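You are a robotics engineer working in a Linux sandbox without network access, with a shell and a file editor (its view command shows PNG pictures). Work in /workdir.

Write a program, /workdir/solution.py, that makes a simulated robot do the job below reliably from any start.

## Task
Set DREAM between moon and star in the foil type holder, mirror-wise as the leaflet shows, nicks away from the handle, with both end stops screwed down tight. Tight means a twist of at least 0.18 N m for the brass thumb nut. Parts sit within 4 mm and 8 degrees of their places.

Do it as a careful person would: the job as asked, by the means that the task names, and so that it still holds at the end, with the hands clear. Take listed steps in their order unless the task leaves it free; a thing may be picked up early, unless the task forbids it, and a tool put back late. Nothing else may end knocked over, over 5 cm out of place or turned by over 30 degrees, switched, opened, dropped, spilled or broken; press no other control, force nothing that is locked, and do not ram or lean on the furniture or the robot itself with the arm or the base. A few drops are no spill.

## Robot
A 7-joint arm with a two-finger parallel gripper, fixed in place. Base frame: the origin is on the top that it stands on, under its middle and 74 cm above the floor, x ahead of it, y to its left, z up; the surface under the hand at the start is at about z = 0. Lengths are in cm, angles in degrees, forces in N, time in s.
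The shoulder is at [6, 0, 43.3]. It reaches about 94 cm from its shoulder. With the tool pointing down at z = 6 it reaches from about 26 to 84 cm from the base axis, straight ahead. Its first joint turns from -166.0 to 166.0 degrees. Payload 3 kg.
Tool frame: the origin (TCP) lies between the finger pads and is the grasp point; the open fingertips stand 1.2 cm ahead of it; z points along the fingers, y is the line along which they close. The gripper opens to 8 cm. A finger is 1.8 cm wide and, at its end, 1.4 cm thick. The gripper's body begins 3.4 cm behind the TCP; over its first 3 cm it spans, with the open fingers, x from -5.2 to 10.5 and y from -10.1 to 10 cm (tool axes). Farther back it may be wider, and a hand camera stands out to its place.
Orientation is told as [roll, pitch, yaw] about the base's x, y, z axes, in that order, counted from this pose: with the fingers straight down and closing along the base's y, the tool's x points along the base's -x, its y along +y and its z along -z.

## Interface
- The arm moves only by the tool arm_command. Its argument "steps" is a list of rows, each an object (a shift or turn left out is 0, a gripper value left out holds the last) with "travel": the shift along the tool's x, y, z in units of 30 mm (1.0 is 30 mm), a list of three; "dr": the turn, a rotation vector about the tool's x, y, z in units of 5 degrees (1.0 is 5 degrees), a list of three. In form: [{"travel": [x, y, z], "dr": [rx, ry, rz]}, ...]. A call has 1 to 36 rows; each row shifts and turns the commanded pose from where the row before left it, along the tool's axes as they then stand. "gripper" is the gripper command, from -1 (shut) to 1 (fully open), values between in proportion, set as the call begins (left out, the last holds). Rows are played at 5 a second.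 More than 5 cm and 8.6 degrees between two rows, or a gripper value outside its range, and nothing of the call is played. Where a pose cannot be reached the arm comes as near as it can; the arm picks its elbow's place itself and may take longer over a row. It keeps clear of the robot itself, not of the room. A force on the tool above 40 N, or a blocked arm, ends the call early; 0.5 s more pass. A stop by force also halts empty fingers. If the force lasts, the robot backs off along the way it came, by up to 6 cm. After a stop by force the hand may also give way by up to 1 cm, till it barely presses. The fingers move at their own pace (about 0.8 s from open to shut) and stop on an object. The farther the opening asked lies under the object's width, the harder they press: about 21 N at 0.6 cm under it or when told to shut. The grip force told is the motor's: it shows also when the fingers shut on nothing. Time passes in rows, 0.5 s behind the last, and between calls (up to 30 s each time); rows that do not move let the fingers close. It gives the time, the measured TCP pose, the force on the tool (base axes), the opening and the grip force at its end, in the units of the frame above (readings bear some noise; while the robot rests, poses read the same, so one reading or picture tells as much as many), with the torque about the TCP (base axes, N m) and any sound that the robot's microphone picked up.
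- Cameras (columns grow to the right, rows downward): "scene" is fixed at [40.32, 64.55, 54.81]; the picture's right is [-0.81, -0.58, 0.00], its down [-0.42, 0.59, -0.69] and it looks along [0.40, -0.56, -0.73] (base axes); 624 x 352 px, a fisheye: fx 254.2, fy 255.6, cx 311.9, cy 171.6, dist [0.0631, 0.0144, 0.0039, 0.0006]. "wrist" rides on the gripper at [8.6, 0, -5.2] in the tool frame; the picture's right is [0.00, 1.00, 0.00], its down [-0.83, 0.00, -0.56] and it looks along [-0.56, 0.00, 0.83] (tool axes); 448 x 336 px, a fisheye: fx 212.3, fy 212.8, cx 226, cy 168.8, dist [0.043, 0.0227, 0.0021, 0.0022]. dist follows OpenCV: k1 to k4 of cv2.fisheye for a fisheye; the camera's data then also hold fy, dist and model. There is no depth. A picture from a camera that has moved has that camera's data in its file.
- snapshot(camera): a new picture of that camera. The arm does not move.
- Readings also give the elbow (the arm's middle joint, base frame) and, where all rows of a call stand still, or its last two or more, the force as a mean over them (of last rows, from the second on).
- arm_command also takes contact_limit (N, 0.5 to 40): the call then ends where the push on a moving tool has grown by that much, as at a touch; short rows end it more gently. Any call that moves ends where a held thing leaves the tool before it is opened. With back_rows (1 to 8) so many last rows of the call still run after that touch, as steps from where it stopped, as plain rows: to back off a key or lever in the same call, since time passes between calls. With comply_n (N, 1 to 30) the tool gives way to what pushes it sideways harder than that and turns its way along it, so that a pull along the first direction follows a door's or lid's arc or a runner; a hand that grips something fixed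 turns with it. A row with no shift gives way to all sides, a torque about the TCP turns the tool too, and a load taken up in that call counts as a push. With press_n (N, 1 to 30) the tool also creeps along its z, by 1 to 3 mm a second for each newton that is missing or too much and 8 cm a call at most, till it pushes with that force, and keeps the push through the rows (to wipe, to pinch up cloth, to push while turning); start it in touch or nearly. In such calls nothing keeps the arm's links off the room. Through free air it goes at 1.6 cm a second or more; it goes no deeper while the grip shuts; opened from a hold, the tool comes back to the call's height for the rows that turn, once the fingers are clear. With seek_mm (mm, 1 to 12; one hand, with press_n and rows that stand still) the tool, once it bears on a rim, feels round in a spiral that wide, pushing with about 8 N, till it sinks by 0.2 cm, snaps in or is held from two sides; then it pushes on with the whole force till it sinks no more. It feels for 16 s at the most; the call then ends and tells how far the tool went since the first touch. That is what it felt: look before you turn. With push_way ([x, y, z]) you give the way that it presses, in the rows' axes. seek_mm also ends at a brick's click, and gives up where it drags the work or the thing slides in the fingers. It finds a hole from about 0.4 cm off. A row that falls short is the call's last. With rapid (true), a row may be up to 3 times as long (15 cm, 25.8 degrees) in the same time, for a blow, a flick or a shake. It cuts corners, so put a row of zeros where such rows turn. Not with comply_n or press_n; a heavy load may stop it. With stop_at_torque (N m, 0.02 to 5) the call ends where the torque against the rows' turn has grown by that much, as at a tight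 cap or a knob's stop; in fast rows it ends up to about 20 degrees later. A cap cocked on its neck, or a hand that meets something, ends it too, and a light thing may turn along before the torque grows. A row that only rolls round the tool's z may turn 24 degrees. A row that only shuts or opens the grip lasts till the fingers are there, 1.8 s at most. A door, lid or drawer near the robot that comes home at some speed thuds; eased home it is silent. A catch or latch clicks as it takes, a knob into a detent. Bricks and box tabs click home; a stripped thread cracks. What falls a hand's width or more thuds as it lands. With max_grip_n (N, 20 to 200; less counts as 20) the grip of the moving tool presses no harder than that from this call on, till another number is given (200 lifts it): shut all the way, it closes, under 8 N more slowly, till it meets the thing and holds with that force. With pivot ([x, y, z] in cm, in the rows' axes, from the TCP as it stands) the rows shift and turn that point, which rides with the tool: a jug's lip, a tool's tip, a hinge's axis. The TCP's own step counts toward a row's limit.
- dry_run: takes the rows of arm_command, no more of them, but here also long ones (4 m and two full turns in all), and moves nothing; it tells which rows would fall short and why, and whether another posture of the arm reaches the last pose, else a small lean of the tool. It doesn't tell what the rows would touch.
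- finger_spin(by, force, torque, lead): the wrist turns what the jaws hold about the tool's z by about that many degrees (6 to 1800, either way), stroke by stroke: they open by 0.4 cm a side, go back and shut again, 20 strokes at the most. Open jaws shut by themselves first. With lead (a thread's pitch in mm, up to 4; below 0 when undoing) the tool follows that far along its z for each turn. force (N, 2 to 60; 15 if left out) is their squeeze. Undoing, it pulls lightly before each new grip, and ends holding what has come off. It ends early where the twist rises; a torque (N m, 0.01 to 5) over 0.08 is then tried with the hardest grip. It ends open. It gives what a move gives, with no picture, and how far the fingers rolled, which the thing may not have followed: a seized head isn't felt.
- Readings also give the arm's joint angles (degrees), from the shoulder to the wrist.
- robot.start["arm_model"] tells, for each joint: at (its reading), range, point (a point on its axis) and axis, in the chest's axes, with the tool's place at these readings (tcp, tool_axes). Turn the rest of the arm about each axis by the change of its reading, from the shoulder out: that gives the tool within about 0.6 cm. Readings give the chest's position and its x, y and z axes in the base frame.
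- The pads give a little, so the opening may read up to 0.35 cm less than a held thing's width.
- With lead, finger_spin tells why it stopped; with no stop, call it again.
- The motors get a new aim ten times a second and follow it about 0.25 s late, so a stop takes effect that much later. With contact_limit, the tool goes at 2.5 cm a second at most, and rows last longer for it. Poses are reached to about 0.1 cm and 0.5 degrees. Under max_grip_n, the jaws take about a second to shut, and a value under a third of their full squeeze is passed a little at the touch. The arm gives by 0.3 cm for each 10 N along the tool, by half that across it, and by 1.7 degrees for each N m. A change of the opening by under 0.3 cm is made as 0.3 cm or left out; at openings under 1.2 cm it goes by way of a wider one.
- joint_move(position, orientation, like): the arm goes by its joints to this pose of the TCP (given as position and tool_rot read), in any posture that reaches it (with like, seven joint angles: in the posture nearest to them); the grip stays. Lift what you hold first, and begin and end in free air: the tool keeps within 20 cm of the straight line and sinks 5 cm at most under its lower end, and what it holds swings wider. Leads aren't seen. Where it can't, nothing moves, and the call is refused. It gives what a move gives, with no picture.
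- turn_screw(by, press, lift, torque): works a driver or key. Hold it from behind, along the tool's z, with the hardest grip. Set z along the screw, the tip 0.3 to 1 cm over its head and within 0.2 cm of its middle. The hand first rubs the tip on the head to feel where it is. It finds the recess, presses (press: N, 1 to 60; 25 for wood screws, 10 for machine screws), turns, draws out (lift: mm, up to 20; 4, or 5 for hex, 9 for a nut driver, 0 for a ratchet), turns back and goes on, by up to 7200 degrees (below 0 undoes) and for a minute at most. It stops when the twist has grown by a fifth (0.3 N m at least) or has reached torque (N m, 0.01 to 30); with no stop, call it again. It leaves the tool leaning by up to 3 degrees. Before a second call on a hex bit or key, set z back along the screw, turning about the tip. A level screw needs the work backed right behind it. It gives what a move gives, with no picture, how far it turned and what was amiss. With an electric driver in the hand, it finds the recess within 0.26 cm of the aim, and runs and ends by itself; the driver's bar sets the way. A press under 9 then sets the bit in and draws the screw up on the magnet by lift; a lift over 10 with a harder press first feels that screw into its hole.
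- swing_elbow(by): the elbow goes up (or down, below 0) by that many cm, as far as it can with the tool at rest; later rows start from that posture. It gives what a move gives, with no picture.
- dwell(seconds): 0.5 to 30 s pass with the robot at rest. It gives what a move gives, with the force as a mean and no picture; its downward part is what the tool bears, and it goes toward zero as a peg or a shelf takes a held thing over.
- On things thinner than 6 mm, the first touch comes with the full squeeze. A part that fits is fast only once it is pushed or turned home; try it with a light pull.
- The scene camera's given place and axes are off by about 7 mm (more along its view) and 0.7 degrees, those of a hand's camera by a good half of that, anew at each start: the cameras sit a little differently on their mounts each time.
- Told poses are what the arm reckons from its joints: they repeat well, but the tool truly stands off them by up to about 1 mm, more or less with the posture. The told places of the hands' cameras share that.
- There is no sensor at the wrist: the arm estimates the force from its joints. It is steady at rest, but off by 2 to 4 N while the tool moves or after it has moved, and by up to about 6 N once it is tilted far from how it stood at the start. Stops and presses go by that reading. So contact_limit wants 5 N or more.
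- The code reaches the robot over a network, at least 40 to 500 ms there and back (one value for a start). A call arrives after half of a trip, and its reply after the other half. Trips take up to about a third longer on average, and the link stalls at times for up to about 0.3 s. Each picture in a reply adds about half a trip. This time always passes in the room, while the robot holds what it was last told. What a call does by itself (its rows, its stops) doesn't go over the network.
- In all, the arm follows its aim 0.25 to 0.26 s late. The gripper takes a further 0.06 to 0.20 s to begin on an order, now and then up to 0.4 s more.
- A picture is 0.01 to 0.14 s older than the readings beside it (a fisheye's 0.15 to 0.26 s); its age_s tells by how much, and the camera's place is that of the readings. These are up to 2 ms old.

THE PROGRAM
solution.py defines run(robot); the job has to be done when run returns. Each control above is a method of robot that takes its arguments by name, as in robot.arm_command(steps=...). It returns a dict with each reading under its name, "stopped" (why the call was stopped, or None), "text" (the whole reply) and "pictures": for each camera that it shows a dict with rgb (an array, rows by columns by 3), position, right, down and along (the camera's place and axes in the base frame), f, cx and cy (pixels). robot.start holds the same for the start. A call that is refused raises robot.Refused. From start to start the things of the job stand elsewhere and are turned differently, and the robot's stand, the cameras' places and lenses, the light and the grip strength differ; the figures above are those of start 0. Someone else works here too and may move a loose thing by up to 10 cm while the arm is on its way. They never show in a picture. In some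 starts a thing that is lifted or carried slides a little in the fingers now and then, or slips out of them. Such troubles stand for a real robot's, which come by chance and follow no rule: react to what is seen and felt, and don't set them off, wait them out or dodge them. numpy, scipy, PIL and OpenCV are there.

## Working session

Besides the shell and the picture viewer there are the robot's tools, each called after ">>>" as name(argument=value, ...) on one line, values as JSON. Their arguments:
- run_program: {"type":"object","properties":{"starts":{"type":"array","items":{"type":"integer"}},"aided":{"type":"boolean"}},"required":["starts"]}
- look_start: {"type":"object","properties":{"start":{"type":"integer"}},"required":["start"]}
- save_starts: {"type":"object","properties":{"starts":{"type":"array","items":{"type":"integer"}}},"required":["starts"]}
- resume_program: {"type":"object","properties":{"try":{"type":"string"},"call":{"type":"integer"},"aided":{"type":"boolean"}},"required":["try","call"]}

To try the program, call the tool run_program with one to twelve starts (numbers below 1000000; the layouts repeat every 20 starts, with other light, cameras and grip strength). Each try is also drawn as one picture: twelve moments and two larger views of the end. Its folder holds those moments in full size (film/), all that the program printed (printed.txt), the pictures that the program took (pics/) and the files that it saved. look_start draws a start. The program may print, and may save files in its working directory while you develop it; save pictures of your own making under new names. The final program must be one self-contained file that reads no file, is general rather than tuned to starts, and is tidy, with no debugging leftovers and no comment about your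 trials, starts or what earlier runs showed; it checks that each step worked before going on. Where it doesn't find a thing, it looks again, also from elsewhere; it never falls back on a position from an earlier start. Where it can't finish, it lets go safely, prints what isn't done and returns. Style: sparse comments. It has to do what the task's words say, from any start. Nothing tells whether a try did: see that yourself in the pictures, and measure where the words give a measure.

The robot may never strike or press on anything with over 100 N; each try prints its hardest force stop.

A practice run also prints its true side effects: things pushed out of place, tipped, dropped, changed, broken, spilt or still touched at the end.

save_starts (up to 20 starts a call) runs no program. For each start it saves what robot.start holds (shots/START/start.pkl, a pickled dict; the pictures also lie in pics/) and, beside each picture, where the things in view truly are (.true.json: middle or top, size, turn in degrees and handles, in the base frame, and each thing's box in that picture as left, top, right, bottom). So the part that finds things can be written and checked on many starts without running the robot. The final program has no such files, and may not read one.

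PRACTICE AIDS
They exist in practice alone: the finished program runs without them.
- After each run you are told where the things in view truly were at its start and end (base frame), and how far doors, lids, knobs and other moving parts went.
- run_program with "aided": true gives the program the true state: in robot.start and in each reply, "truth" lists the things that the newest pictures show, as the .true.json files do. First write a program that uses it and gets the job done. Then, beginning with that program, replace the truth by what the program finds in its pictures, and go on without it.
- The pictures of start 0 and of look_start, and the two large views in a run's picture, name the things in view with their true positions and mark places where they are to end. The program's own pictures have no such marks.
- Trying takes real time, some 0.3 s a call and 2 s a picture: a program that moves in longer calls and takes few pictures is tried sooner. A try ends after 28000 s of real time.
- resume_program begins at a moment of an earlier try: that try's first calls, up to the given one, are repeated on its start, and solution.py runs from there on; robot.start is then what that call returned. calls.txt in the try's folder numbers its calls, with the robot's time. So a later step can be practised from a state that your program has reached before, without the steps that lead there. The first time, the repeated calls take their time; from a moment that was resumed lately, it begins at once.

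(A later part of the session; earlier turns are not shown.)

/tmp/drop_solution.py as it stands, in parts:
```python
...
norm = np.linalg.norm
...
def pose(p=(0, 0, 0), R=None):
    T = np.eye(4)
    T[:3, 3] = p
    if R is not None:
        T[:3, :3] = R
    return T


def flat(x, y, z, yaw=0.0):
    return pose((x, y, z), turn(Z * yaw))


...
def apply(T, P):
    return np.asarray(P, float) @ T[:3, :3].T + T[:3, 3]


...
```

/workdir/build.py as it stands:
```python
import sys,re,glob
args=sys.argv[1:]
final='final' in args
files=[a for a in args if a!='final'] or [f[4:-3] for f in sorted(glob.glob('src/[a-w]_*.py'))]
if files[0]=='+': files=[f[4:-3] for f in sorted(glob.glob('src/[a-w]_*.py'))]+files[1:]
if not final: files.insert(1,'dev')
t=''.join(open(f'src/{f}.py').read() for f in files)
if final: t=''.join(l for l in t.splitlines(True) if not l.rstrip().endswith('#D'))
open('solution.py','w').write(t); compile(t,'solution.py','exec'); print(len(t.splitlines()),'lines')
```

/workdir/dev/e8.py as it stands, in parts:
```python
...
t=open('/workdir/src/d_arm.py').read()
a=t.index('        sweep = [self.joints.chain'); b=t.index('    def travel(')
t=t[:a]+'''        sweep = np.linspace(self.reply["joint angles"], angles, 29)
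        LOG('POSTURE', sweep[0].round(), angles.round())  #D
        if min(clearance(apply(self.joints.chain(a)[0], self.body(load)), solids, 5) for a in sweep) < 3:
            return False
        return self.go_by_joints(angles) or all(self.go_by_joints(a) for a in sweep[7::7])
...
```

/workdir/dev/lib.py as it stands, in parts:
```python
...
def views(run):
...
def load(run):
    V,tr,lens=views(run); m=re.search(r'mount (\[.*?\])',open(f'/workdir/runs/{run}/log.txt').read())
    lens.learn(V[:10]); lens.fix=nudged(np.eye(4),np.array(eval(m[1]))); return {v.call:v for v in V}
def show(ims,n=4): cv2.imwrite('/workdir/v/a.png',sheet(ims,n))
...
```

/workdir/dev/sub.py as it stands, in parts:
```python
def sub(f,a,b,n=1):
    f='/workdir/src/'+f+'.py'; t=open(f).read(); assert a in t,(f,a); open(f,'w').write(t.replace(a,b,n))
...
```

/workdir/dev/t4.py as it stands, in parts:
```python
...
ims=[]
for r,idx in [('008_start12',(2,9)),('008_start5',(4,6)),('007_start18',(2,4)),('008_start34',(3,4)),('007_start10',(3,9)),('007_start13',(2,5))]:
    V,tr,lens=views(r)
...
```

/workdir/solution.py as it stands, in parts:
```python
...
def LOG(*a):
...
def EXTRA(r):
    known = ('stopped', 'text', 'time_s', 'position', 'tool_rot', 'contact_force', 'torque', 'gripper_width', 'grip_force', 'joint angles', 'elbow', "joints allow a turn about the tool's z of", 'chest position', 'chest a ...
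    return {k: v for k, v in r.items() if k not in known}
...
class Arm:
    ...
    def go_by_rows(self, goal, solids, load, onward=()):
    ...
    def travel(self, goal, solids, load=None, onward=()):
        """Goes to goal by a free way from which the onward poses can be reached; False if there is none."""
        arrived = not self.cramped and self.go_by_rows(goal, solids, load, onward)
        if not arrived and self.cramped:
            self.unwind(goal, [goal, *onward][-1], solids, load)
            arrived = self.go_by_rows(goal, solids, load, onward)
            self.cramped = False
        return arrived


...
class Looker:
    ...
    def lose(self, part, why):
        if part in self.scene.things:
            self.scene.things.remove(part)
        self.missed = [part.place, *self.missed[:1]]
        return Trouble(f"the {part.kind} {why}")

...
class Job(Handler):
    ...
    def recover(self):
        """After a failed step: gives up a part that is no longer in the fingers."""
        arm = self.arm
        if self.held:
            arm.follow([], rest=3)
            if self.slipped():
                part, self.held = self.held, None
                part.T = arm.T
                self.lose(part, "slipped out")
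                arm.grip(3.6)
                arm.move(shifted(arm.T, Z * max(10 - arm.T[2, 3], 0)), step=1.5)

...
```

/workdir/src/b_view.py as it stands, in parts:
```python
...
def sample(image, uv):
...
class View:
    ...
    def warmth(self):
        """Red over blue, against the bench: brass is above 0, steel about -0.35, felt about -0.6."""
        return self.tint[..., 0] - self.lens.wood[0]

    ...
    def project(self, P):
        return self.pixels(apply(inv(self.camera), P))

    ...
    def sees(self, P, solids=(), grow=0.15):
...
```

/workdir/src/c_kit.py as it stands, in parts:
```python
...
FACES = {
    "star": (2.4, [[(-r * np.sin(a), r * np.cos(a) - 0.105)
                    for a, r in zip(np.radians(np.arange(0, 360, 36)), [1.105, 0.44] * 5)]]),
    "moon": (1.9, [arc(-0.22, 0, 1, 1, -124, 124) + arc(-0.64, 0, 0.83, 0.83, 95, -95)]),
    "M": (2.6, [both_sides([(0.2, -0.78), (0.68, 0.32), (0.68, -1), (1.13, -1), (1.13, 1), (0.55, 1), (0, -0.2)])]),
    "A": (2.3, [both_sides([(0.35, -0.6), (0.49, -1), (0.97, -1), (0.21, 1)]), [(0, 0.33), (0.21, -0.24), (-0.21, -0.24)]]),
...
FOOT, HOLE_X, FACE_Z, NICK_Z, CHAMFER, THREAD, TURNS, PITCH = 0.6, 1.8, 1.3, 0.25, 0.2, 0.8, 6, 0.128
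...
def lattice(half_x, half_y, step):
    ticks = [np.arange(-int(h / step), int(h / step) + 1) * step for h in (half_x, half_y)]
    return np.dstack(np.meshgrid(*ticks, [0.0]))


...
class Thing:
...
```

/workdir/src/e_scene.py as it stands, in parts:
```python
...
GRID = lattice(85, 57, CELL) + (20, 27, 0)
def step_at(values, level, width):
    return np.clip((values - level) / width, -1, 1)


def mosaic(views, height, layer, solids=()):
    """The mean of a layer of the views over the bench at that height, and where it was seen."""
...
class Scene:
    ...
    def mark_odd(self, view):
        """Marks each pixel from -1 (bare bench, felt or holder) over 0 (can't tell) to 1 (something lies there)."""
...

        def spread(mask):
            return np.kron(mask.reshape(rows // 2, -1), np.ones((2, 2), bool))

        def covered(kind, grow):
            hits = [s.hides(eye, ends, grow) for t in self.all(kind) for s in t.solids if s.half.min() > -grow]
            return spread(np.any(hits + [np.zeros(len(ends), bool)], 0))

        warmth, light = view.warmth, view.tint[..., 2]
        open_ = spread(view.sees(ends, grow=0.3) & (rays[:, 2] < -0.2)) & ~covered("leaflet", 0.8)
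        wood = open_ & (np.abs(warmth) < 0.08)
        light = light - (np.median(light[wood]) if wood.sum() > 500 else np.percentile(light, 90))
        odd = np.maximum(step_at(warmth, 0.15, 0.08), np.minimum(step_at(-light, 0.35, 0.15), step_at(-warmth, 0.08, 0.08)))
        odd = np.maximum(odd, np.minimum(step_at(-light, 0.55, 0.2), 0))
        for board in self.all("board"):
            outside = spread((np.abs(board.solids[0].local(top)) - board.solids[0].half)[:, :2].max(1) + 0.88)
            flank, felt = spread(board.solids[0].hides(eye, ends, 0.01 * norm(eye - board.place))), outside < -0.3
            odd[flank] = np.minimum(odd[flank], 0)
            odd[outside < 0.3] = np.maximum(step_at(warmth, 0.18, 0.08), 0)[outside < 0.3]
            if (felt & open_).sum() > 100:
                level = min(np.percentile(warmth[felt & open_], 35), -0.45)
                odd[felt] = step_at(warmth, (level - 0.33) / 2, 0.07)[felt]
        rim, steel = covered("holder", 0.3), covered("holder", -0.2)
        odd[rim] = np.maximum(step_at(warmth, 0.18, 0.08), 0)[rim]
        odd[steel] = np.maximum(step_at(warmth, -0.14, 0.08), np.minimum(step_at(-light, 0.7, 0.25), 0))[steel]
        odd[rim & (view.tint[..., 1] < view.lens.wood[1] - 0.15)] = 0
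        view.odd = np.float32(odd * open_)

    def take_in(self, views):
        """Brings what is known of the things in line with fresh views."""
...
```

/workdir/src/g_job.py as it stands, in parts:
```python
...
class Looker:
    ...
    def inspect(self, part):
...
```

```bash
cd /workdir && ls runs/026_start146; cat dev/lib.py; cat src/dev.py
```

```text
calls.txt
film
film.png
log.txt
pics
printed.txt
shots.pkl
solution.py
import sys,glob,pickle; sys.path.insert(0,'/workdir/dev')
from vis import sheet, shots
import cv2, numpy as np
np.set_printoptions(precision=2,suppress=True,linewidth=200)
for f in sorted(glob.glob('/workdir/src/[a-w]_*.py')): exec(compile(open(f).read(),f,'exec'))
def LOG(*a): pass
def tool_of(s): return pose(s['position'], Rotation.from_euler('xyz', s['tool_rot'], degrees=True).as_matrix() @ TOOL_DOWN)
def views(run):
    lens=Lens(); V=[]; truth={}
    for s in shots(run):
        v=View(s['pic'],tool_of(s),s['gripper_width'],lens); v.tag=s['tag']; v.truth=s['truth']; v.call=s['call']; v.opening=s['gripper_width']; V.append(v)
        for t in s['truth'] or []:
            if 'yaw' in t and 'size' in t and 'centre' in t:
                k=[k for k in truth if k[0]==t['name'] and norm(np.array(truth[k]['centre'])-t['centre'])<1.5]
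                truth[k[0] if k else (t['name'],len(truth))]=t
    return V,list(truth.values()),lens
def crop(v,p,half,items=(),zoom=None,gain=1,size=360):
    c=np.round(v.project(np.array(p,float))).astype(int); zoom=size/(2*half)
    M=np.array([[zoom,0,(half-c[0])*zoom],[0,zoom,(half-c[1])*zoom]])
    im=cv2.warpAffine(v.rgb[...,::-1],M,(size,size),flags=cv2.INTER_CUBIC)
    if gain!=1: im=(255*(im/255.)**(1/gain)).astype(np.uint8)
    im=np.ascontiguousarray(im)
    for it in items:
        P,D,_=it[0].edges(it[1],v.eye)
        for q in v.project(P)@M[:,:2].T+M[:,2]: cv2.circle(im,tuple(int(x) for x in np.round(np.clip(q,-1e4,1e4)*8)),8,it[2] if len(it)>2 else (0,255,0),-1,cv2.LINE_AA,3)
    return im
def label(im,t): cv2.putText(im,str(t),(3,14),0,.5,(255,255,255),1,cv2.LINE_AA); return im
FULL=['006_start3','007_start18','007_start19']+['008_start%d'%n for n in (21,5,29,12,34,36,37)]
FAR=['007_start%d'%n for n in (1,5,9,10,11,12,13,14,16,17)]
def kind_of(n):
    for k,q in (('holder','holder'),('type board','board'),('end stop','stop'),('thumb nut','nut'),('star orn','star'),('moon orn','moon'),('type leaflet','leaflet')):
        if k in n: return q
    if 'brass letter' in n: return n[-1].upper()
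def true_pose(t):
    k=kind_of(t['name']); T=flat(*t['centre'][:2],t['foot_top_z'][0]+{'stop':1.3,'holder':0,'board':0,'leaflet':0}.get(k,1),t['yaw'])
    if t['tilt']>20: T[2,3]=t['centre'][2]
    return T@pose((0,-3.88,0)) if k=='holder' else T
import re
def load(run):
    V,tr,lens=views(run); m=re.search(r'mount (\[.*?\])',open(f'/workdir/runs/{run}/log.txt').read())
    lens.learn(V[:10]); lens.fix=nudged(np.eye(4),np.array(eval(m[1]))); return {v.call:v for v in V}
def show(ims,n=4): cv2.imwrite('/workdir/v/a.png',sheet(ims,n))
def cut(v,P,r=60,size=300):
    u=np.clip(v.project(np.array(P,float)[None])[0].astype(int),0,(447,335)); im=np.pad(v.rgb,((r,r),(r,r),(0,0)))[u[1]:u[1]+2*r,u[0]:u[0]+2*r]
    return cv2.resize((255*(im/255.)**.6).astype(np.uint8),(size,size),interpolation=cv2.INTER_CUBIC)
def strip(ims): cv2.imwrite('/workdir/v/a.png',np.hstack(ims)[...,::-1])


import time as _time, pickle as _pickle
_LOGF = None
_CALLS = [0]
def LOG(*a):
    global _LOGF
    if _LOGF is None: _LOGF = open('log.txt', 'w', buffering=1)
    def f(v):
        if isinstance(v, np.ndarray):
            if v.shape == (4, 4): return f'<{f(v[:3, 3])} yaw {heading(v[:3, 0]):.1f} up {f(v[:3, 2])}>'
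            return str(np.round(v, 2).tolist()).replace(' ', '')
        if isinstance(v, (float, np.floating)): return f'{v:.2f}'
        return str(v)
    print(f'{_CALLS[0]}|{_time.process_time():.0f}', *[f(v) for v in a if not (v is None or (isinstance(v, (str, dict)) and not v))], file=_LOGF)
def EXTRA(r):
    known = ('stopped', 'text', 'time_s', 'position', 'tool_rot', 'contact_force', 'torque', 'gripper_width', 'grip_force', 'joint angles', 'elbow', "joints allow a turn about the tool's z of", 'chest position', 'chest axes', 'truth', 'pictures', 'mean force')
    return {k: v for k, v in r.items() if k not in known}
class Spy:
    def __init__(s, r):
        s._r = r; s.start = r.start; s.Refused = r.Refused; s.last = r.start; s.truth = {}; s.f = open('shots.pkl', 'wb'); s.see(r.start)
    def see(s, d):
        for t in d.get('truth') or []:
            if 'yaw' in t and 'size' in t and 'centre' in t: s.truth[t['name'], round(t['centre'][0]), round(t['centre'][1])] = t
    def __getattr__(s, n):
        def call(**k):
            _CALLS[0] += 1
            d = getattr(s._r, n)(**k)
            s.see(d)
            for w in ('thud', 'crack', 'click', 'sound', 'heard'):
                if w in d.get('text', ''): LOG('SOUND', d['text'][max(d['text'].find(w) - 30, 0):][:90].replace('\n', ' ')); break
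            if 'position' in d: s.last = d
            if n == 'snapshot':
                c = dict(list(d['pictures'].values())[0]); c['rgb'] = cv2.imencode('.png', c['rgb'])[1]
                _pickle.dump(dict(call=_CALLS[0], pic=c, truth=d.get('truth'), tag=s.__dict__.get('tag'), **{k: s.last[k] for k in ('position', 'tool_rot', 'gripper_width', 'joint angles', 'time_s')}), s.f); s.f.flush()
            return d
        return call
```

```bash
cd /workdir && grep "  id " runs/026_start146/log.txt | awk -F'|' '$1>=718' | grep "id \[4[0-4]\.[0-9]*,1[0-5]" | head -5 | cut -c1-170; echo ---; grep "  id " runs/026_start146/log.txt | awk -F'|' '$1>=718' | cut -c1-60 | head -12; cat > dev/t146.py <<'E'
exec(open('/workdir/dev/lib.py').read())
V=load('026_start146')
ks=[k for k in V if 718<k<728]
print(ks)
show([V[k].rgb[...,::-1].copy() for k in ks],2)
E
python3 dev/t146.py
```

```text
---
730|102   id [11.78,1.42,1.2] nut 0.79 0.77 False <[11.13,1.
730|103   id [11.65,-1.62,1.2] D 0.68 0.67 False <[10.85,-0.
733|104   id [11.65,-1.62,1.2] nut 0.67 0.66 False <[10.67,-
736|105   id [31.55,43.98,1.2] L 0.11 0.11 False <[31.97,43.
788|117   id [11.61,1.41,1.2] nut 0.69 0.68 False <[11.53,1.
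788|117   id [11.5,4.7,1.2] nut 0.64 0.62 False <[10.81,3.85
791|118   id [11.61,1.41,1.2] nut 0.66 0.65 False <[10.74,0.
794|119   id [58.96,31.19,2.4] L 0.85 0.52 False <[59.92,31.
797|120   id [2.59,21.82,2.4] L 0.74 0.59 False <[1.28,21.86
837|130   id [44.19,27.06,1.2] brass 0.65 0.54 True <[42.81,
852|134   id [11.52,0.82,1.2] nut 0.71 0.71 False <[11.32,0.
852|135   id [11.55,4.2,1.2] nut 0.78 0.75 False <[10.81,3.4
[724, 727]
```

View /workdir/v/a.png

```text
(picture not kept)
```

```bash
cd /workdir; cat > dev/t146.py <<'E'
exec(open('/workdir/dev/lib.py').read())
V=load('026_start146')
vs=[V[724],V[727]]
sc=Scene(); sc.lens=vs[0].lens
sc.things=[Thing('holder',flat(30.2,35.2,0,-10)@pose((0,-3.88,0))),Thing('board',flat(64.1,32.3,0,1)),Thing('board',flat(-5.8,30,0,-7))]
P=np.array([42.5,12.9,1.2])
ims=[]
for v in vs:
    sc.mark_odd(v)
    u=v.project(P[None])[0].astype(int); s=np.s_[u[1]-25:u[1]+25,u[0]-25:u[0]+25]
    def g(a,lo,hi): return cv2.resize(np.uint8(np.clip((a[s]-lo)/(hi-lo),0,1)*255)[...,None].repeat(3,2),(250,250),interpolation=cv2.INTER_NEAREST)
    ims+=[cv2.resize(v.rgb[s][...,::-1],(250,250),interpolation=cv2.INTER_NEAREST),g(v.odd,-1,1),g(v.warmth,-.4,.4),g(v.tint[...,2]-np.median(v.tint[...,2][s]),-1.5,.5)]
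    print(v.warmth[u[1]-10:u[1]+11:4,u[0]-10:u[0]+11:4]); print(v.rgb[u[1]-7,u[0]-8],v.rgb[u[1]-20,u[0]-20], v.lens.wood)
show(ims,4)
ground=sc.ground(GRID)
(odd,warm),seen=mosaic(vs,ground+1,lambda v: np.dstack([v.odd,(v.odd>0)*step_at(v.warmth,-0.22,0.1)]))
near=norm(GRID-P*(1,1,0),axis=-1)<1.5
print(cv2.blur(odd,(3,3))[near].max(), cv2.blur(warm,(3,3))[near].mean())
E
python3 dev/t146.py; sed -n 1,125p src/b_view.py
```

```text
[[ 0.01  0.2   0.22  0.24  0.23  0.1 ]
 [ 0.04  0.2   0.24  0.25  0.21  0.12]
 [ 0.03  0.09  0.1   0.04  0.12  0.12]
 [-0.02  0.06  0.   -0.17  0.06  0.09]
 [-0.04  0.09  0.06  0.08  0.08  0.  ]
 [-0.04 -0.03 -0.01  0.   -0.01 -0.03]]
[71 52 28] [153 125  90] [0.45 0.05 4.85]
[[ 0.04  0.09  0.11  0.11  0.11  0.04]
 [ 0.07  0.13  0.08  0.08  0.13  0.06]
 [ 0.04  0.08 -0.07 -0.04  0.08  0.04]
 [-0.02  0.07  0.12  0.12  0.07  0.04]
 [ 0.11  0.27  0.26  0.32  0.32  0.15]
 [ 0.1   0.36  0.27  0.3   0.29  0.08]]
[82 66 39] [147 120  86] [0.45 0.05 4.85]
0.09471159 0.22423874
# ---------------------------------------------------------------- pictures and edge fitting

def nudged(T, step):
    """T shifted and turned along the axes of the frame that it is given in."""
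    return pose(T[:3, 3] + step[:3], turn(step[3:]) @ T[:3, :3])


def offset(T, origin):
    return np.r_[T[:3, 3] - origin[:3, 3], turn_of(T[:3, :3] @ origin[:3, :3].T)]


def sample(image, uv):
    shape = uv.shape[:-1]
    uv = uv.reshape(-1, 2)
    count = len(uv)
    padded = np.zeros((-(-max(count, 1) // 256) * 256, 2), np.float32)
    padded[:count] = uv
    out = cv2.remap(image, padded.reshape(-1, 256, 2), None, cv2.INTER_LINEAR, borderMode=cv2.BORDER_REPLICATE)
    return out.reshape(len(padded), *image.shape[2:])[:count].reshape(*shape, *image.shape[2:])


class Lens:
    """What the hand camera's pictures share: how it truly sits on its mount, and the tint of the bench."""

    def __init__(self):
        self.fix = np.eye(4)
        self.wood = self.fingers = None

    def learn(self, views):
        tints = np.vstack([v.tint[:200:3, 40:-40:3].reshape(-1, 3) for v in views])
        counts, levels = np.histogram(tints[:, 0], np.arange(0.1, 1.0, 0.01))
        level = levels[ndimage.gaussian_filter1d(counts.astype(float), 2).argmax()]
        self.wood = np.median(tints[np.abs(tints[:, 0] - level) < 0.05], 0)
        self.fingers = copy.copy(views[0])
        self.fingers.tone, self.fingers.robot = np.median([v.tone for v in views], 0), []
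        self.fix = pose(self.find_fingers(self.fingers))

    @staticmethod
    def find_fingers(view):
        """The shift of the camera that brings the fingertips onto their dark outline in the view."""
        P, D, _ = Fingertips().edges(inv(view.told) @ view.tool, None)
        across = unit(view.pixels(P + 0.01 * D) - view.pixels(P))[:, ::-1] * (2.5, -2.5)
        light = cv2.GaussianBlur(view.tone.mean(-1), (0, 0), 1.2)
        shifts = (lattice(1.3, 1.3, 0.08)[:, :, None] + np.arange(-3.6, 3.6, 0.15)[:, None] * Z).reshape(-1, 1, 3)
        uv = view.pixels(P - shifts)
        rise = sample(light, uv + across) - sample(light, uv - across)
        return shifts[np.minimum(rise, 0.8).mean(1).argmax(), 0]


class View:
    def __init__(self, picture, tool, opening, lens):
        self.lens, self.tool = lens, tool
        self.told = pose(picture["position"], np.column_stack([picture[k] for k in ("right", "down", "along")]))
        self.focal = np.array([picture["f"], picture.get("fy", picture["f"])])
        self.middle = np.array([picture["cx"], picture["cy"]]) - 0.5
        self.bend = np.r_[1, picture["dist"]][::-1]
        self.rgb = np.asarray(picture["rgb"])
        self.tone = np.log(self.rgb.astype(np.float32) + 12)
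        soft = cv2.GaussianBlur(self.tone, (0, 0), 0.8)
        self.tint = soft @ np.float32([[1, -0.5, 0], [0, 1, 1], [-1, -0.5, 0]])
        self.odd = None
        self.robot = [s.moved(tool) for s in fingers(opening) + HAND[:1]] + STAND
        self.load = []
        self.scene = {}

    def others(self, thing):
        return [s for t, solids in self.scene.items() if t is not thing for s in solids]

    @property
    def camera(self):
        return self.told @ self.lens.fix

    @property
    def eye(self):
        return self.camera[:3, 3]

    @property
    def warmth(self):
        """Red over blue, against the bench: brass is above 0, steel about -0.35, felt about -0.6."""
        return self.tint[..., 0] - self.lens.wood[0]

    def pixels(self, Q):
        r = np.hypot(Q[..., 0], Q[..., 1]) + 1e-9
        t = np.arctan2(r, Q[..., 2])
        return self.middle + self.focal * Q[..., :2] * (t * np.polyval(self.bend, t * t) / r)[..., None]

    def project(self, P):
        return self.pixels(apply(inv(self.camera), P))

    def rays(self, uv):
        q = (uv - self.middle) / self.focal
        angles = np.linspace(0, 1.4, 200)
        t = np.interp(norm(q, axis=-1), angles * np.polyval(self.bend, angles ** 2), angles)[..., None]
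        return np.concatenate([unit(q) * np.sin(t), np.cos(t)], -1) @ self.camera[:3, :3].T

    def frames(self, uv, rim=3):
        size = np.array(self.rgb.shape[1::-1])
        return ((uv > rim) & (uv < size - 1 - rim)).all(-1) & (norm((uv - self.middle) / self.focal, axis=-1) < 1.1)

    def sees(self, P, solids=(), grow=0.15):
        seen = self.frames(self.project(P))
        eye = self.eye
        if seen.any():
            centre = P[seen].mean(0)
            radius = norm(P[seen] - centre, axis=1).max()
            way = centre - eye
            for s in [*self.robot, *self.load, *solids]:
                d = s.T[:3, 3] - eye
                miss = norm(d - way * np.clip(d @ way / (way @ way), 0, 1))
                if miss < radius + norm(s.half + grow):
                    seen[seen] = ~s.hides(eye, P[seen], grow)
        return seen


BRIGHTER, WARMER = np.ones(3) / 3, X - Z


class Shape:
    """A body made of solids, with points along its edges and along its marks (outline, height, facing)."""

    def __init__(self, solids, marks=(), step=0.2, plain=(), channel=BRIGHTER):
        self.solids, self.step, self.plain, self.channel = [*solids, *plain], step, plain, channel
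        self.marks = [self.traced(*mark) for mark in marks]
        P, D = map(np.vstack, zip(np.zeros((2, 0, 3)), *[self.borders(s) for s in solids]))
        u = unit(np.cross(D, np.where(np.abs(D[:, 2:]) > 0.9, X, Z)))
```

View /workdir/v/a.png

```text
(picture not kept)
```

```bash
cd /workdir; cat > dev/tyel.py <<'E'
exec(open('/workdir/dev/lib.py').read())
import os
ims=[]
runs=sorted(os.path.basename(r) for p in ('026','020','019') for r in glob.glob(f'/workdir/runs/{p}_*'))
for run in runs:
    log=open(f'/workdir/runs/{run}/log.txt').read()
    m=re.findall(r'^(\d+)\|\d+ take ([A-Z]|moon|star) <(\[[^\]]*\]) yaw (\S+) up \[[^\]]*,1.0\]>',log,re.M)
    m=[x for x in m if eval(x[2])[2]<1.4]
    if not m: continue
    V=load(run)
    c,k,p,yaw=m[-1]; v=V[min(n for n in V if n>int(c))]; T=flat(*eval(p),float(yaw))
    P=lattice(FACES[k][0]/2,1.25,0.1).reshape(-1,3)+Z*FACE_Z
    y=v.tint[...,1]-v.lens.wood[1]
    f=sample(y,v.project(apply(T,P)))
    out=[]
    for w in list(V.values())[:10]+[v]:
        yy=w.tint[...,1]-w.lens.wood[1]
        mask=cv2.erode(np.uint8((np.abs(w.warmth)<0.12)&(w.tint[...,2]>w.lens.wood[2]-0.6)),np.ones((7,7),np.uint8))>0
        out.append(yy[mask])
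    out=np.concatenate(out)
    print(run[-3:],k,'face',np.percentile(f,[10,25,50,75]).round(3)*100,'wood',np.percentile(out,[50,90,99,99.9]).round(3)*100)
E
python3 dev/tyel.py; sed -n 1,40p dev/t5.py | cut -c1-200; cat dev/both.sh
```

```text
108 R face [-1.2  1.3  8.1 10.1] wood [-0.4  0.9  1.6  2.1]
109 R face [ 0.   2.1  8.3 10.4] wood [-0.1  0.9  1.8  2.9]
110 R face [-1.2  0.9  7.1  9.6] wood [-0.4  0.8  1.7  4.2]
111 R face [-1.4 -0.1  7.   9.2] wood [-0.4  0.8  1.4  5.8]
112 R face [-0.4  0.9  5.8  8.5] wood [-0.2  0.8  1.4  1.9]
113 R face [ 0.7  2.2  8.3 11.1] wood [-0.1  1.1  2.   2.6]
103 R face [-1.5  1.5  8.2 10.4] wood [-0.2  0.8  1.6  2.2]
104 R face [ 0.5  4.5  9.9 11.9] wood [-0.3  0.7  1.4  1.8]
115 R face [-1.4  1.8  8.9 10.8] wood [-0.2  0.7  1.4  1.9]
116 R face [-2.   1.   8.4 10.1] wood [-0.2  0.7  1.4  2.6]
117 R face [-0.9  1.7  7.7  9.7] wood [-0.2  1.1  2.1  2.7]
118 R face [-0.7  2.9  8.   9.8] wood [-0.4  1.   1.6  2. ]
119 R face [0.3 1.1 5.9 8.7] wood [-0.2  0.8  1.5  2. ]
140 R face [-1.7  0.   5.9  8.6] wood [-0.3  0.7  1.2  1.5]
141 R face [-1.6  0.8  7.9 11. ] wood [-0.3  0.8  1.4  1.8]
142 R face [-2.1  0.3  7.3  9.6] wood [-0.1  0.7  1.4  2.5]
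145 R face [-0.6  3.7  9.2 11.7] wood [-1.1  1.1  1.6  2.1]
146 D face [-2.  -0.6  5.3  8.4] wood [-0.1  1.   2.3  3.8]
150 R face [-0.8  2.2  7.6 10.2] wood [-0.4  0.8  1.4  1.9]
152 R face [-1.   1.6  5.4  7.4] wood [-0.1  0.7  1.3  3.2]
154 R face [-1.7  0.6  7.   9.3] wood [-0.7  0.9  1.9  2.5]
import lib,time
from lib import *
L=[]; lib.LOG=lambda *a: L.append(a)
runs=(FULL+[f for f in FAR if f not in('007_start5','007_start12')])[int(sys.argv[1])::2]
for r in runs:
    V,tr,lens=views(r); sc=Scene(); sc.lens=lens; L.clear(); t0=time.time()
    sc.take_in([v for v in V if v.tag=='far'])
    o=f'{r[4:]} {time.time()-t0:.0f}s '+' '.join(f'{a[0][0]}{a[1]:.2f}/{a[2]:.2f}' for a in L); used=[]; worst=0
    for t in tr:
        k=kind_of(t['name'])
        if not k: continue
        T=true_pose(t); c=sc.all(k if k in('board','holder','leaflet') else 'black' if k=='stop' else 'brass')
        b=min(c,key=lambda q:norm(q.place[:2]-T[:2,3]),default=None); d=norm(b.place[:2]-T[:2,3]) if b else 99
        if d>2: o+=f' MISS {k}{T[:2,3]}'; continue
        used.append(b)
        if k in('holder','leaflet'): o+=f' {k[0]}{offset(inv(T)@b.T,np.eye(4))[[0,1,5]]}'
        else: worst=max(worst,d)
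    print(o.replace('0.','.'),'worst %.1f'%worst,'EXTRA',[(t.kind,*t.place[:2].round().tolist()) for t in sc.things if t not in used],flush=True)
cd /workdir/dev; export OMP_NUM_THREADS=1; python3 $1 0 > o0.txt 2>&1 & python3 $1 1 > o1.txt 2>&1; wait; cat o0.txt o1.txt
python3 -c "
from vis import *
ims=sum([pickle.load(open(f'ims{i}.pkl','rb')) for i in (0,1)],[])
if ims: cv2.imwrite('/workdir/v/a.png',sheet(ims[:48],${2:-8}))"
```

```bash
cd /workdir/dev && export OMP_NUM_THREADS=1 && (python3 t5.py 0 > b0.txt 2>&1 & python3 t5.py 1 > b1.txt 2>&1; wait) && python3 - <<'E'
from sub import *
import inspect; print(inspect.getsource(sub))
E
python3 - <<'E'
p='/workdir/src/e_scene.py'; t=open(p).read()
old="""        warmth, light = view.warmth, view.tint[..., 2]
        open_"""
new="""        warmth, yellow, light = view.warmth, view.tint[..., 1] - view.lens.wood[1], view.tint[..., 2]
        open_"""
assert t.count(old)==1; t=t.replace(old,new)
old="""        odd = np.maximum(odd, np.minimum(step_at(-light, 0.55, 0.2), 0))
"""
new="""        odd = np.max([odd, np.minimum(step_at(-light, 0.55, 0.2), 0), step_at(yellow, 0.045, 0.018)], 0)
"""
assert t.count(old)==1; t=t.replace(old,new)
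old="odd[rim & (view.tint[..., 1] < view.lens.wood[1] - 0.15)] = 0"
assert t.count(old)==1; t=t.replace(old,"odd[rim & (yellow < -0.15)] = 0")
open(p,'w').write(t)
E
python3 t146.py | tail -1; (python3 t5.py 0 > o0.txt 2>&1 & python3 t5.py 1 > o1.txt 2>&1; wait); echo BEFORE; cat b0.txt b1.txt | sed 's/ [0-9]*s .*l[0-9.]*\/[0-9.]*//; s/ [hl]\[[^]]*\]//g' | cut -c1-110; echo AFTER; cat o0.txt o1.txt | sed 's/ [0-9]*s .*l[0-9.]*\/[0-9.]*//; s/ [hl]\[[^]]*\]//g' | cut -c1-110
```

```text
def sub(f,a,b,n=1):
    f='/workdir/src/'+f+'.py'; t=open(f).read(); assert a in t,(f,a); open(f,'w').write(t.replace(a,b,n))

0.9673776 0.6206926
BEFORE
start3 worst 0.6 EXTRA []
start19 worst 0.7 EXTRA []
start5 MISS stop[-37.   11.2] MISS M[-29.1   9.4] MISS E[-24.5  14.7] MISS moon[-21.8   7.6] MISS K[-17.1  12.
start12 worst 0.5 EXTRA []
start36 MISS nut[72.  45.2] worst 0.4 EXTRA []
start1 worst 0.5 EXTRA []
start10 MISS K[-4.3 2.8] worst 0.7 EXTRA []
start13 worst 0.7 EXTRA []
start16 MISS nut[72.  45.2] worst 0.5 EXTRA []
start18 worst 0.7 EXTRA [('brass', 80.0, 30.0)]
start21 worst 0.7 EXTRA []
start29 MISS nut[76.4 36.7] worst 0.4 EXTRA [('brass', 78.0, 37.0)]
start34 worst 0.8 EXTRA []
start37 worst 0.5 EXTRA []
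start9 worst 2.0 EXTRA []
start11 worst 0.8 EXTRA []
start14 worst 0.8 EXTRA []
start17 worst 0.7 EXTRA []
AFTER
start3 worst 0.6 EXTRA []
start19 worst 0.4 EXTRA []
start5 MISS stop[-37.   11.2] MISS M[-29.1   9.4] MISS E[-24.5  14.7] MISS moon[-21.8   7.6] MISS K[-17.1  12.
start12 worst 0.5 EXTRA [('brass', 73.0, -4.0), ('brass', 76.0, 2.0)]
start36 worst 1.2 EXTRA [('brass', 74.0, 46.0)]
start1 worst 0.4 EXTRA []
start10 MISS K[-4.3 2.8] worst 0.6 EXTRA []
start13 worst 0.3 EXTRA []
start16 MISS nut[72.  45.2] worst 0.5 EXTRA [('brass', 74.0, 47.0)]
start18 worst 0.7 EXTRA [('brass', 80.0, 30.0)]
start21 worst 0.5 EXTRA []
start29 MISS nut[76.4 36.7] worst 0.4 EXTRA [('brass', 78.0, 37.0)]
start34 worst 0.8 EXTRA []
start37 worst 0.5 EXTRA []
start9 worst 2.0 EXTRA []
start11 worst 0.8 EXTRA []
start14 worst 0.8 EXTRA []
start17 worst 0.7 EXTRA []
```

```bash
cd /workdir/dev && export OMP_NUM_THREADS=1 && cat > t12.py <<'E'
exec(open('/workdir/dev/lib.py').read())
V,tr,lens=views('008_start12'); sc=Scene(); sc.lens=lens
far=[v for v in V if v.tag=='far']; sc.take_in(far)
P=np.array([74.5,-1,1.])
far=sorted([v for v in far if v.sees(P[None])[0]],key=lambda v:norm(v.eye-P))[:1]
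ims=[]
for v in far:
    im=v.rgb[...,::-1].copy()
    for p in ((73,-4,1),(76,2,1)): cv2.circle(im,tuple(int(x) for x in v.project(np.array(p,float))),9,(0,0,255),1)
    ims+=[im,np.uint8((v.odd+1)*127)[...,None].repeat(3,2)]
show(ims,2)
E
python3 t12.py; cp ../v/a.png ../v/b.png; sed -n 1,30p t6.py | cut -c1-220
```

```text
import lib,time
from lib import *
L=[]; lib.LOG=lambda *a: L.append(a); ims=[]
for r in FULL[int(sys.argv[1])::2]:
    V,tr,lens=views(r); sc=Scene(); sc.lens=lens; L.clear()
    sc.take_in([v for v in V if v.tag=='far' or (r=='008_start5' and v.tag=='board')]); t0=time.time()
    C=[v for v in V if v.tag not in('far','fing')]
    sc.holder.views+=[v for v in C if v.tag=='holder']; adjust(lens,sc.all('board','holder'))
    for v in C: sc.mark_odd(v)
    lf=[true_pose(t) for t in tr if kind_of(t['name'])=='leaflet']
    o=r[4:]+' leaf'+str(offset(inv(lf[0])@sc.all('leaflet')[0].T,np.eye(4))[[0,1,5]])
    for p in sc.parts:
        p.views+=C; ok=sc.identify(p)
        if not hasattr(p,'guess'): o+=f' NOVIEW{p.place}'; continue
        m,k,T,sl=p.guess
        t=min([t for t in tr if kind_of(t['name']) not in(None,'board','holder','leaflet')],key=lambda t:norm(t['centre']-T[:3,3]))
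        U=true_pose(t); e=offset(T,U); tilt=angle(T[:3,2],Z)
        bad=k!=kind_of(t['name']) or norm(e[:3])>.45 or abs(tilt-t['tilt'])>6 or (k!='nut' and t['tilt']<20 and abs(e[5])>4)
        o+=int(bad or not ok or m-p.rival<.25)*f' {k}:{m:.2f}/{p.rival:.2f}'+'?'*(not ok)+(f' BAD({kind_of(t["name"])} {e} tilt {tilt:.0f}/{t["tilt"]})' if bad else '')
        if ok: p.kind,p.T=k,T
        if bad or not ok or (t['tilt']>3 and k!='nut'):
            for v in sc.near_views(p,[],2): ims.append(label(crop(v,T[:3,3],int(212*(4.5 if k=='stop' else 2.6)/norm(v.eye-T[:3,3])),[(SHAPES[k],T)],size=200,gain=1.3),f'{r[9:]} {k} {ok}'))
    print(o,'%.0fs'%(time.time()-t0),flush=True)
pickle.dump(ims,open(f'ims{sys.argv[1]}.pkl','wb'))
```

View /workdir/v/b.png

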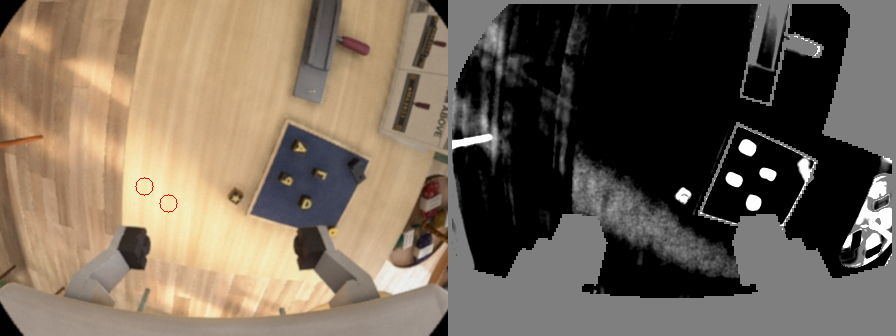

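```bash
cd /workdir/dev && export OMP_NUM_THREADS=1 && python3 - <<'E'
from sub import *
sub('e_scene',"""        odd = np.max([odd, np.minimum(step_at(-light, 0.55, 0.2), 0), step_at(yellow, 0.045, 0.018)], 0)
""","""        glare = view.rgb[..., 0] > 235
        odd = np.max([odd, np.minimum(step_at(-light, 0.55, 0.2), 0), step_at(yellow, 0.045 + 0.04 * glare, 0.018)], 0)
""")
E
(python3 t5.py 0 > o0.txt 2>&1 & python3 t5.py 1 > o1.txt 2>&1; wait); cat o0.txt o1.txt | sed 's/ [0-9]*s .*l[0-9.]*\/[0-9.]*//; s/ [hl]\[[^]]*\]//g' | cut -c1-90 | grep -v "^start[0-9]* worst ... EXTRA \[\]"; bash both.sh t6.py | sed 's/ leaf\[[^]]*\]//' | cut -c1-200
```

```text
start5 MISS stop[-37.   11.2] MISS M[-29.1   9.4] MISS E[-24.5  14.7] MISS moon[-21.8   7.
start36 worst 1.2 EXTRA [('brass', 74.0, 46.0)]
start10 MISS K[-4.3 2.8] worst 0.6 EXTRA []
start16 MISS nut[72.  45.2] worst 0.5 EXTRA [('brass', 74.0, 47.0)]
start18 worst 0.7 EXTRA [('brass', 80.0, 30.0)]
start29 MISS nut[76.4 36.7] worst 0.4 EXTRA [('brass', 78.0, 37.0)]
start3 nut:1.72/1.28? A:2.20/1.51? P:2.32/1.24? D:2.36/1.53? M:2.44/1.52? star:1.55/1.47? BAD(star [  0.13   0.01   0.04  72.46 160.55   2.3 ] tilt 176/90) nut:1.76/1.33? E:2.28/1.33? K:2.12/1.69? L:2
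start19 A:2.37/1.56? L:2.37/1.25? stop:1.71/0.97? M:2.27/1.16? P:2.34/1.95? D:2.45/1.34? K:2.34/1.72? E:2.42/1.28? nut:1.76/1.41? R:2.27/1.99? moon:2.32/1.36? stop:1.83/1.09? nut:1.76/1.35? star:2.44/
start5 L:2.43/1.21? D:2.36/1.45? A:2.28/1.54? P:2.37/1.25? nut:1.71/1.38? stop:1.82/1.15? nut:1.70/1.40? R:2.27/1.94? star:2.34/1.71? 10s
start12 nut:1.60/1.22? E:2.12/1.22? A:2.31/1.45? L:2.35/1.16? M:2.32/1.51? P:2.25/1.20? D:2.29/1.50? stop:1.68/1.18? moon:2.14/1.41? R:2.25/1.52? K:2.20/1.78? nut:1.57/1.28? star:2.05/1.57? stop:1.72/
start36 E:2.35/1.29? A:2.48/1.60? L:2.36/1.29? star:2.03/1.26? stop:1.72/1.38? M:2.27/1.49? D:2.15/1.35? K:2.36/1.81? R:2.31/1.51? P:2.16/1.25? moon:2.34/1.36? stop:1.79/1.20? nut:1.54/1.24? nut:1.04/
start18 M:2.30/1.55? E:2.39/1.30? nut:1.77/1.37? stop:1.77/1.30? A:2.31/1.56? star:1.93/1.38? L:2.23/1.23? R:2.26/1.50? P:2.46/1.32? D:2.38/1.38? moon:2.34/1.45? nut:1.77/1.37? K:2.28/1.70? stop:1.74/
start21 A:2.34/1.53? L:2.31/1.42? D:2.25/1.45? P:2.33/1.24? nut:1.66/1.32? E:2.16/1.27? M:2.07/1.52? K:2.23/1.73? moon:2.17/1.60? stop:1.79/1.27? R:2.16/1.50? nut:1.47/1.20? stop:1.62/1.12? star:2.31/
start29 nut:1.71/1.25? stop:1.71/1.04? M:2.27/1.49? star:1.90/1.83? A:2.42/1.47? L:2.24/1.33? K:2.24/1.68? P:2.34/1.32? R:2.25/1.91? D:2.26/1.45? E:2.23/1.23? moon:2.26/1.39? stop:1.77/1.12? nut:0.57/
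start34 A:2.35/1.52? L:2.45/1.55? P:2.19/1.20? D:2.36/1.47? nut:1.75/1.32? E:2.28/1.33? M:2.30/1.47? stop:1.82/1.30? R:2.16/1.51? stop:1.65/1.26? moon:2.09/1.46? nut:1.56/1.30? star:1.97/1.53? K:2.07/
start37 nut:1.76/1.39? stop:1.67/1.25? M:2.26/1.45? A:2.34/1.41? K:2.18/1.72? R:2.08/1.77? L:2.37/1.32? moon:2.17/1.42? P:2.24/1.34? D:2.24/1.36? E:2.16/1.22? star:2.29/1.96? stop:1.69/1.28? nut:1.69/
```

```bash
cd /workdir && grep -n "POSTURE\|refused\|  now \|take \|set down\|TROUBLE" runs/024_start137/log.txt | cut -d: -f2- | sed 's/ up \[[^]]*\]//' | cut -c1-170 | awk '/POSTURE/{n++} n<4' | tail -16
```

```text
137|32 take nut <[10.88,47.54,1.0] yaw -4.6> close [-0.71,0.71,0.0] lean 0 [0.0,0.0,0.85] 3.96
150|33 TROUBLE dropped on purpose
167|40 take nut <[51.88,26.8,4.6] yaw 8.0> close [-0.26,0.97,0.0] lean 0 [0.0,0.0,0.85] 3.96
293|47 take nut <[61.86,28.52,1.18] yaw -0.8> close [-0.97,0.26,0.0] lean 0 [0.0,0.0,1.2] 3.96
305|49 set down <[43.01,10.14,1.04] yaw -15.0>
313|50 take nut <[43.02,10.09,1.0] yaw -11.1> close [-0.97,0.26,0.0] lean 0 [0.0,0.0,0.85] 3.96
326|51 TROUBLE dropped on purpose
379|76 take nut <[54.42,8.15,1.0] yaw -1.7> close [-0.71,0.71,0.0] lean -27 [0.39,0.39,-0.67] 3.96
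387|79 set down <[43.01,10.14,1.47] yaw -21.7>
395|80 take nut <[43.12,10.4,1.28] yaw -11.0> close [-0.71,0.71,0.0] lean -27 [0.5,0.5,0.76] 3.96
406|82 POSTURE [-2.0,32.0,8.0,114.0,-163.0,-33.0,86.0] [15.0,20.0,2.0,129.0,-3.0,54.0,-2.0] 5
407|82   refused it found no way there; nothing moved
420|83 POSTURE [6.0,31.0,2.0,114.0,-165.0,-33.0,90.0] [11.0,20.0,2.0,130.0,5.0,54.0,9.0] 5
421|83   refused it found no way there; nothing moved
433|85 POSTURE [6.0,31.0,2.0,114.0,-165.0,-33.0,90.0] [24.0,19.0,-5.0,131.0,-8.0,53.0,-14.0] 5
434|85   refused it found no way there; nothing moved
```

```bash
cd /workdir/dev && cat o0.txt o1.txt | grep -o "^start[0-9]*\|[A-Za-z]*:[0-9./]*? BAD([a-zA-Z]*" | tr '\n' ' '; echo; python3 - <<'E'
from sub import *
sub('d_arm','''        arrived = not self.cramped and self.go_by_rows(goal, solids, load, onward)
''','''        wrist_flipped = abs(self.reply["joint angles"][4]) > 130
        self.cramped |= wrist_flipped and load is None
        arrived = not self.cramped and self.go_by_rows(goal, solids, load, onward)
''')
E
cd .. && python3 build.py; grep -c wrist_flipped solution.py; grep "force\b.*stopped\|stopped.*force" runs/026_start14[25]/log.txt | cut -c1-230 | head -3; N=7 W=170 dev/lg 026_start142 165 170 xxx
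```

```text
start3 star:1.55/1.47? BAD(star start19 start5 start12 start36 nut:1.04/0.83? BAD(nut nut:1.72/1.29? BAD(nut start18 L:0.53/0.40? BAD(D start21 start29 nut:0.57/0.44? BAD(nut start34 start37 
2196 lines
2
runs/026_start142/log.txt:90|39   mv 5 [41.92,11.24,1.82] [0.07,0.03,0.01] [0.0, -0.1, 100.1] F [1.1,1.1,-0.3] w 2.55 {'contact_limit': 7} stopped in row 5: the force on the tool changed by as much as was aske
runs/026_start142/log.txt:168|43   mv 9 [22.68,28.86,2.82] [-0.04,0.08,0.12] [-0.2, -0.4, 154.7] F [-0.2,0.4,-0.7] w 1.43 {'contact_limit': 20} stopped in row 9: the force on the tool passed its limit at 40 N (the 
runs/026_start142/log.txt:194|47   mv 5 [41.49,13.1,1.66] [0.09,-0.05,0.05] [-0.2, 0.1, 79.8] F [0.6,1.7,-0.3] w 2.48 {'contact_limit': 7} stopped in row 5: the force on the tool changed by as much as was aske
165|43   mv 24 [22.68,28.86,7.42] [-0.03,-0.04,-0.01] [-0.2, -0.5, 154.7] F [0.77,1.84,-0.76] w 3.43
166|43   mv 1 [22.68,28.86,7.42] [-0.03,-0.04,-0.02] [-0.2, -0.5, 154.7] F [1.13,1.57,-0.89] w 1.43 {'gripper': -0.65}
167|43   mv 1 [22.68,28.86,5.42] [0.01,-0.05,0.03] [-0.2, -0.4, 154.6] F [-0.5,1.1,-0.4] w 1.43
168|43   mv 9 [22.68,28.86,2.82] [-0.04,0.08,0.12] [-0.2, -0.4, 154.7] F [-0.2,0.4,-0.7] w 1.43 {'contact_limit': 20} stopped in row 9: the force on the tool passed its l
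168|43   press [-0.04,0.08,0.02,0.35,0.28,-0.27] [-0.2,0.4,-0.7]
169|43   mv 1 [22.64,28.94,3.24] [0.03,0.0,0.01] [-0.2, -0.4, 154.7] F [-0.2,0.3,-1.3] w 1.43
170|43   mv 1 [22.64,28.94,3.24] [0.03,0.0,0.0] [-0.2, -0.4, 154.7] F [-0.3,0.36,-1.25] w 3.03 {'gripper': -0.25}
```

```bash
cd /workdir/dev && python3 - <<'E'
from sub import *
sub('g_job','''                self.lose(part, "slipped out")
''','''                print(f"Looking again: {self.lose(part, 'slipped out of the fingers')}.")
''')
E
cd .. && python3 build.py final && cp solution.py /tmp/final.py && python3 build.py && python3 - <<'E'
import ast,re,collections,tokenize,io
t=open('/tmp/final.py').read(); tree=ast.parse(t)
names=collections.Counter(tok.string for tok in tokenize.generate_tokens(io.StringIO(t).readline) if tok.type==tokenize.NAME)
defs=set()
for n in ast.walk(tree):
    if isinstance(n,(ast.FunctionDef,ast.ClassDef)): defs.add(n.name)
    if isinstance(n,ast.Name) and isinstance(n.ctx,ast.Store): defs.add(n.id)
    if isinstance(n,ast.alias): defs.add(n.asname or n.name)
    if isinstance(n,ast.arg): defs.add(n.arg)
print('once:',[d for d in defs if len(re.findall(r'\b'+re.escape(d)+r'\b',t))<2])
st={n.attr for n in ast.walk(tree) if isinstance(n,ast.Attribute) and isinstance(n.ctx,ast.Store)}
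ld={n.attr for n in ast.walk(tree) if isinstance(n,ast.Attribute) and isinstance(n.ctx,ast.Load)}
print('attrs never read:',st-ld)
for f in ast.walk(tree):
    if isinstance(f,ast.FunctionDef):
        s={n.id for n in ast.walk(f) if isinstance(n,ast.Name) and isinstance(n.ctx,ast.Store)}|{a.arg for a in f.args.args}
        l={n.id for n in ast.walk(f) if isinstance(n,ast.Name) and isinstance(n.ctx,ast.Load)}
        u=s-l-{'_','self'}
        if u: print(f.name,u)
print(re.findall(r'.*\b(?:LOG|Spy|EXTRA|truth|open\(|pickle)\b.*',t))
print('long',sum(len(l)>130 for l in t.splitlines()),max(map(len,t.splitlines())))
print([tok.string for tok in tokenize.generate_tokens(io.StringIO(t).readline) if tok.type==tokenize.COMMENT and '----' not in tok.string])
E
sed -n 1,22p /tmp/final.py
```

```text
2125 lines
2196 lines
once: []
attrs never read: {'force'}
find_holder {'found'}
find_leaflet {'found'}
edges {'eye'}
[]
long 5 133
['# Width of each piece of type, and the outlines of its face with the nick toward -y.', '# Parts have their origin in the middle of their body; the holder has its own under the channel, its handle toward +y.', "# The twist reading is noisy: short of the thread's end it takes more stops in a row to be believed.", "# Well past the thread's end the fingers are slipping: ask only for what their grip can give."]
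"""Sets DREAM between moon and star in the foil type holder. Lengths in cm, angles in degrees."""
import copy
import itertools

import cv2
import numpy as np
from scipy import ndimage
from scipy.spatial.transform import Rotation

X, Y, Z = np.eye(3)
inv = np.linalg.inv
norm = np.linalg.norm


class Trouble(Exception):
    """A step did not work; the caller may try it another way."""


# ---------------------------------------------------------------- geometry

def turn(v):
    return Rotation.from_rotvec(np.asarray(v, float), degrees=True).as_matrix()
```

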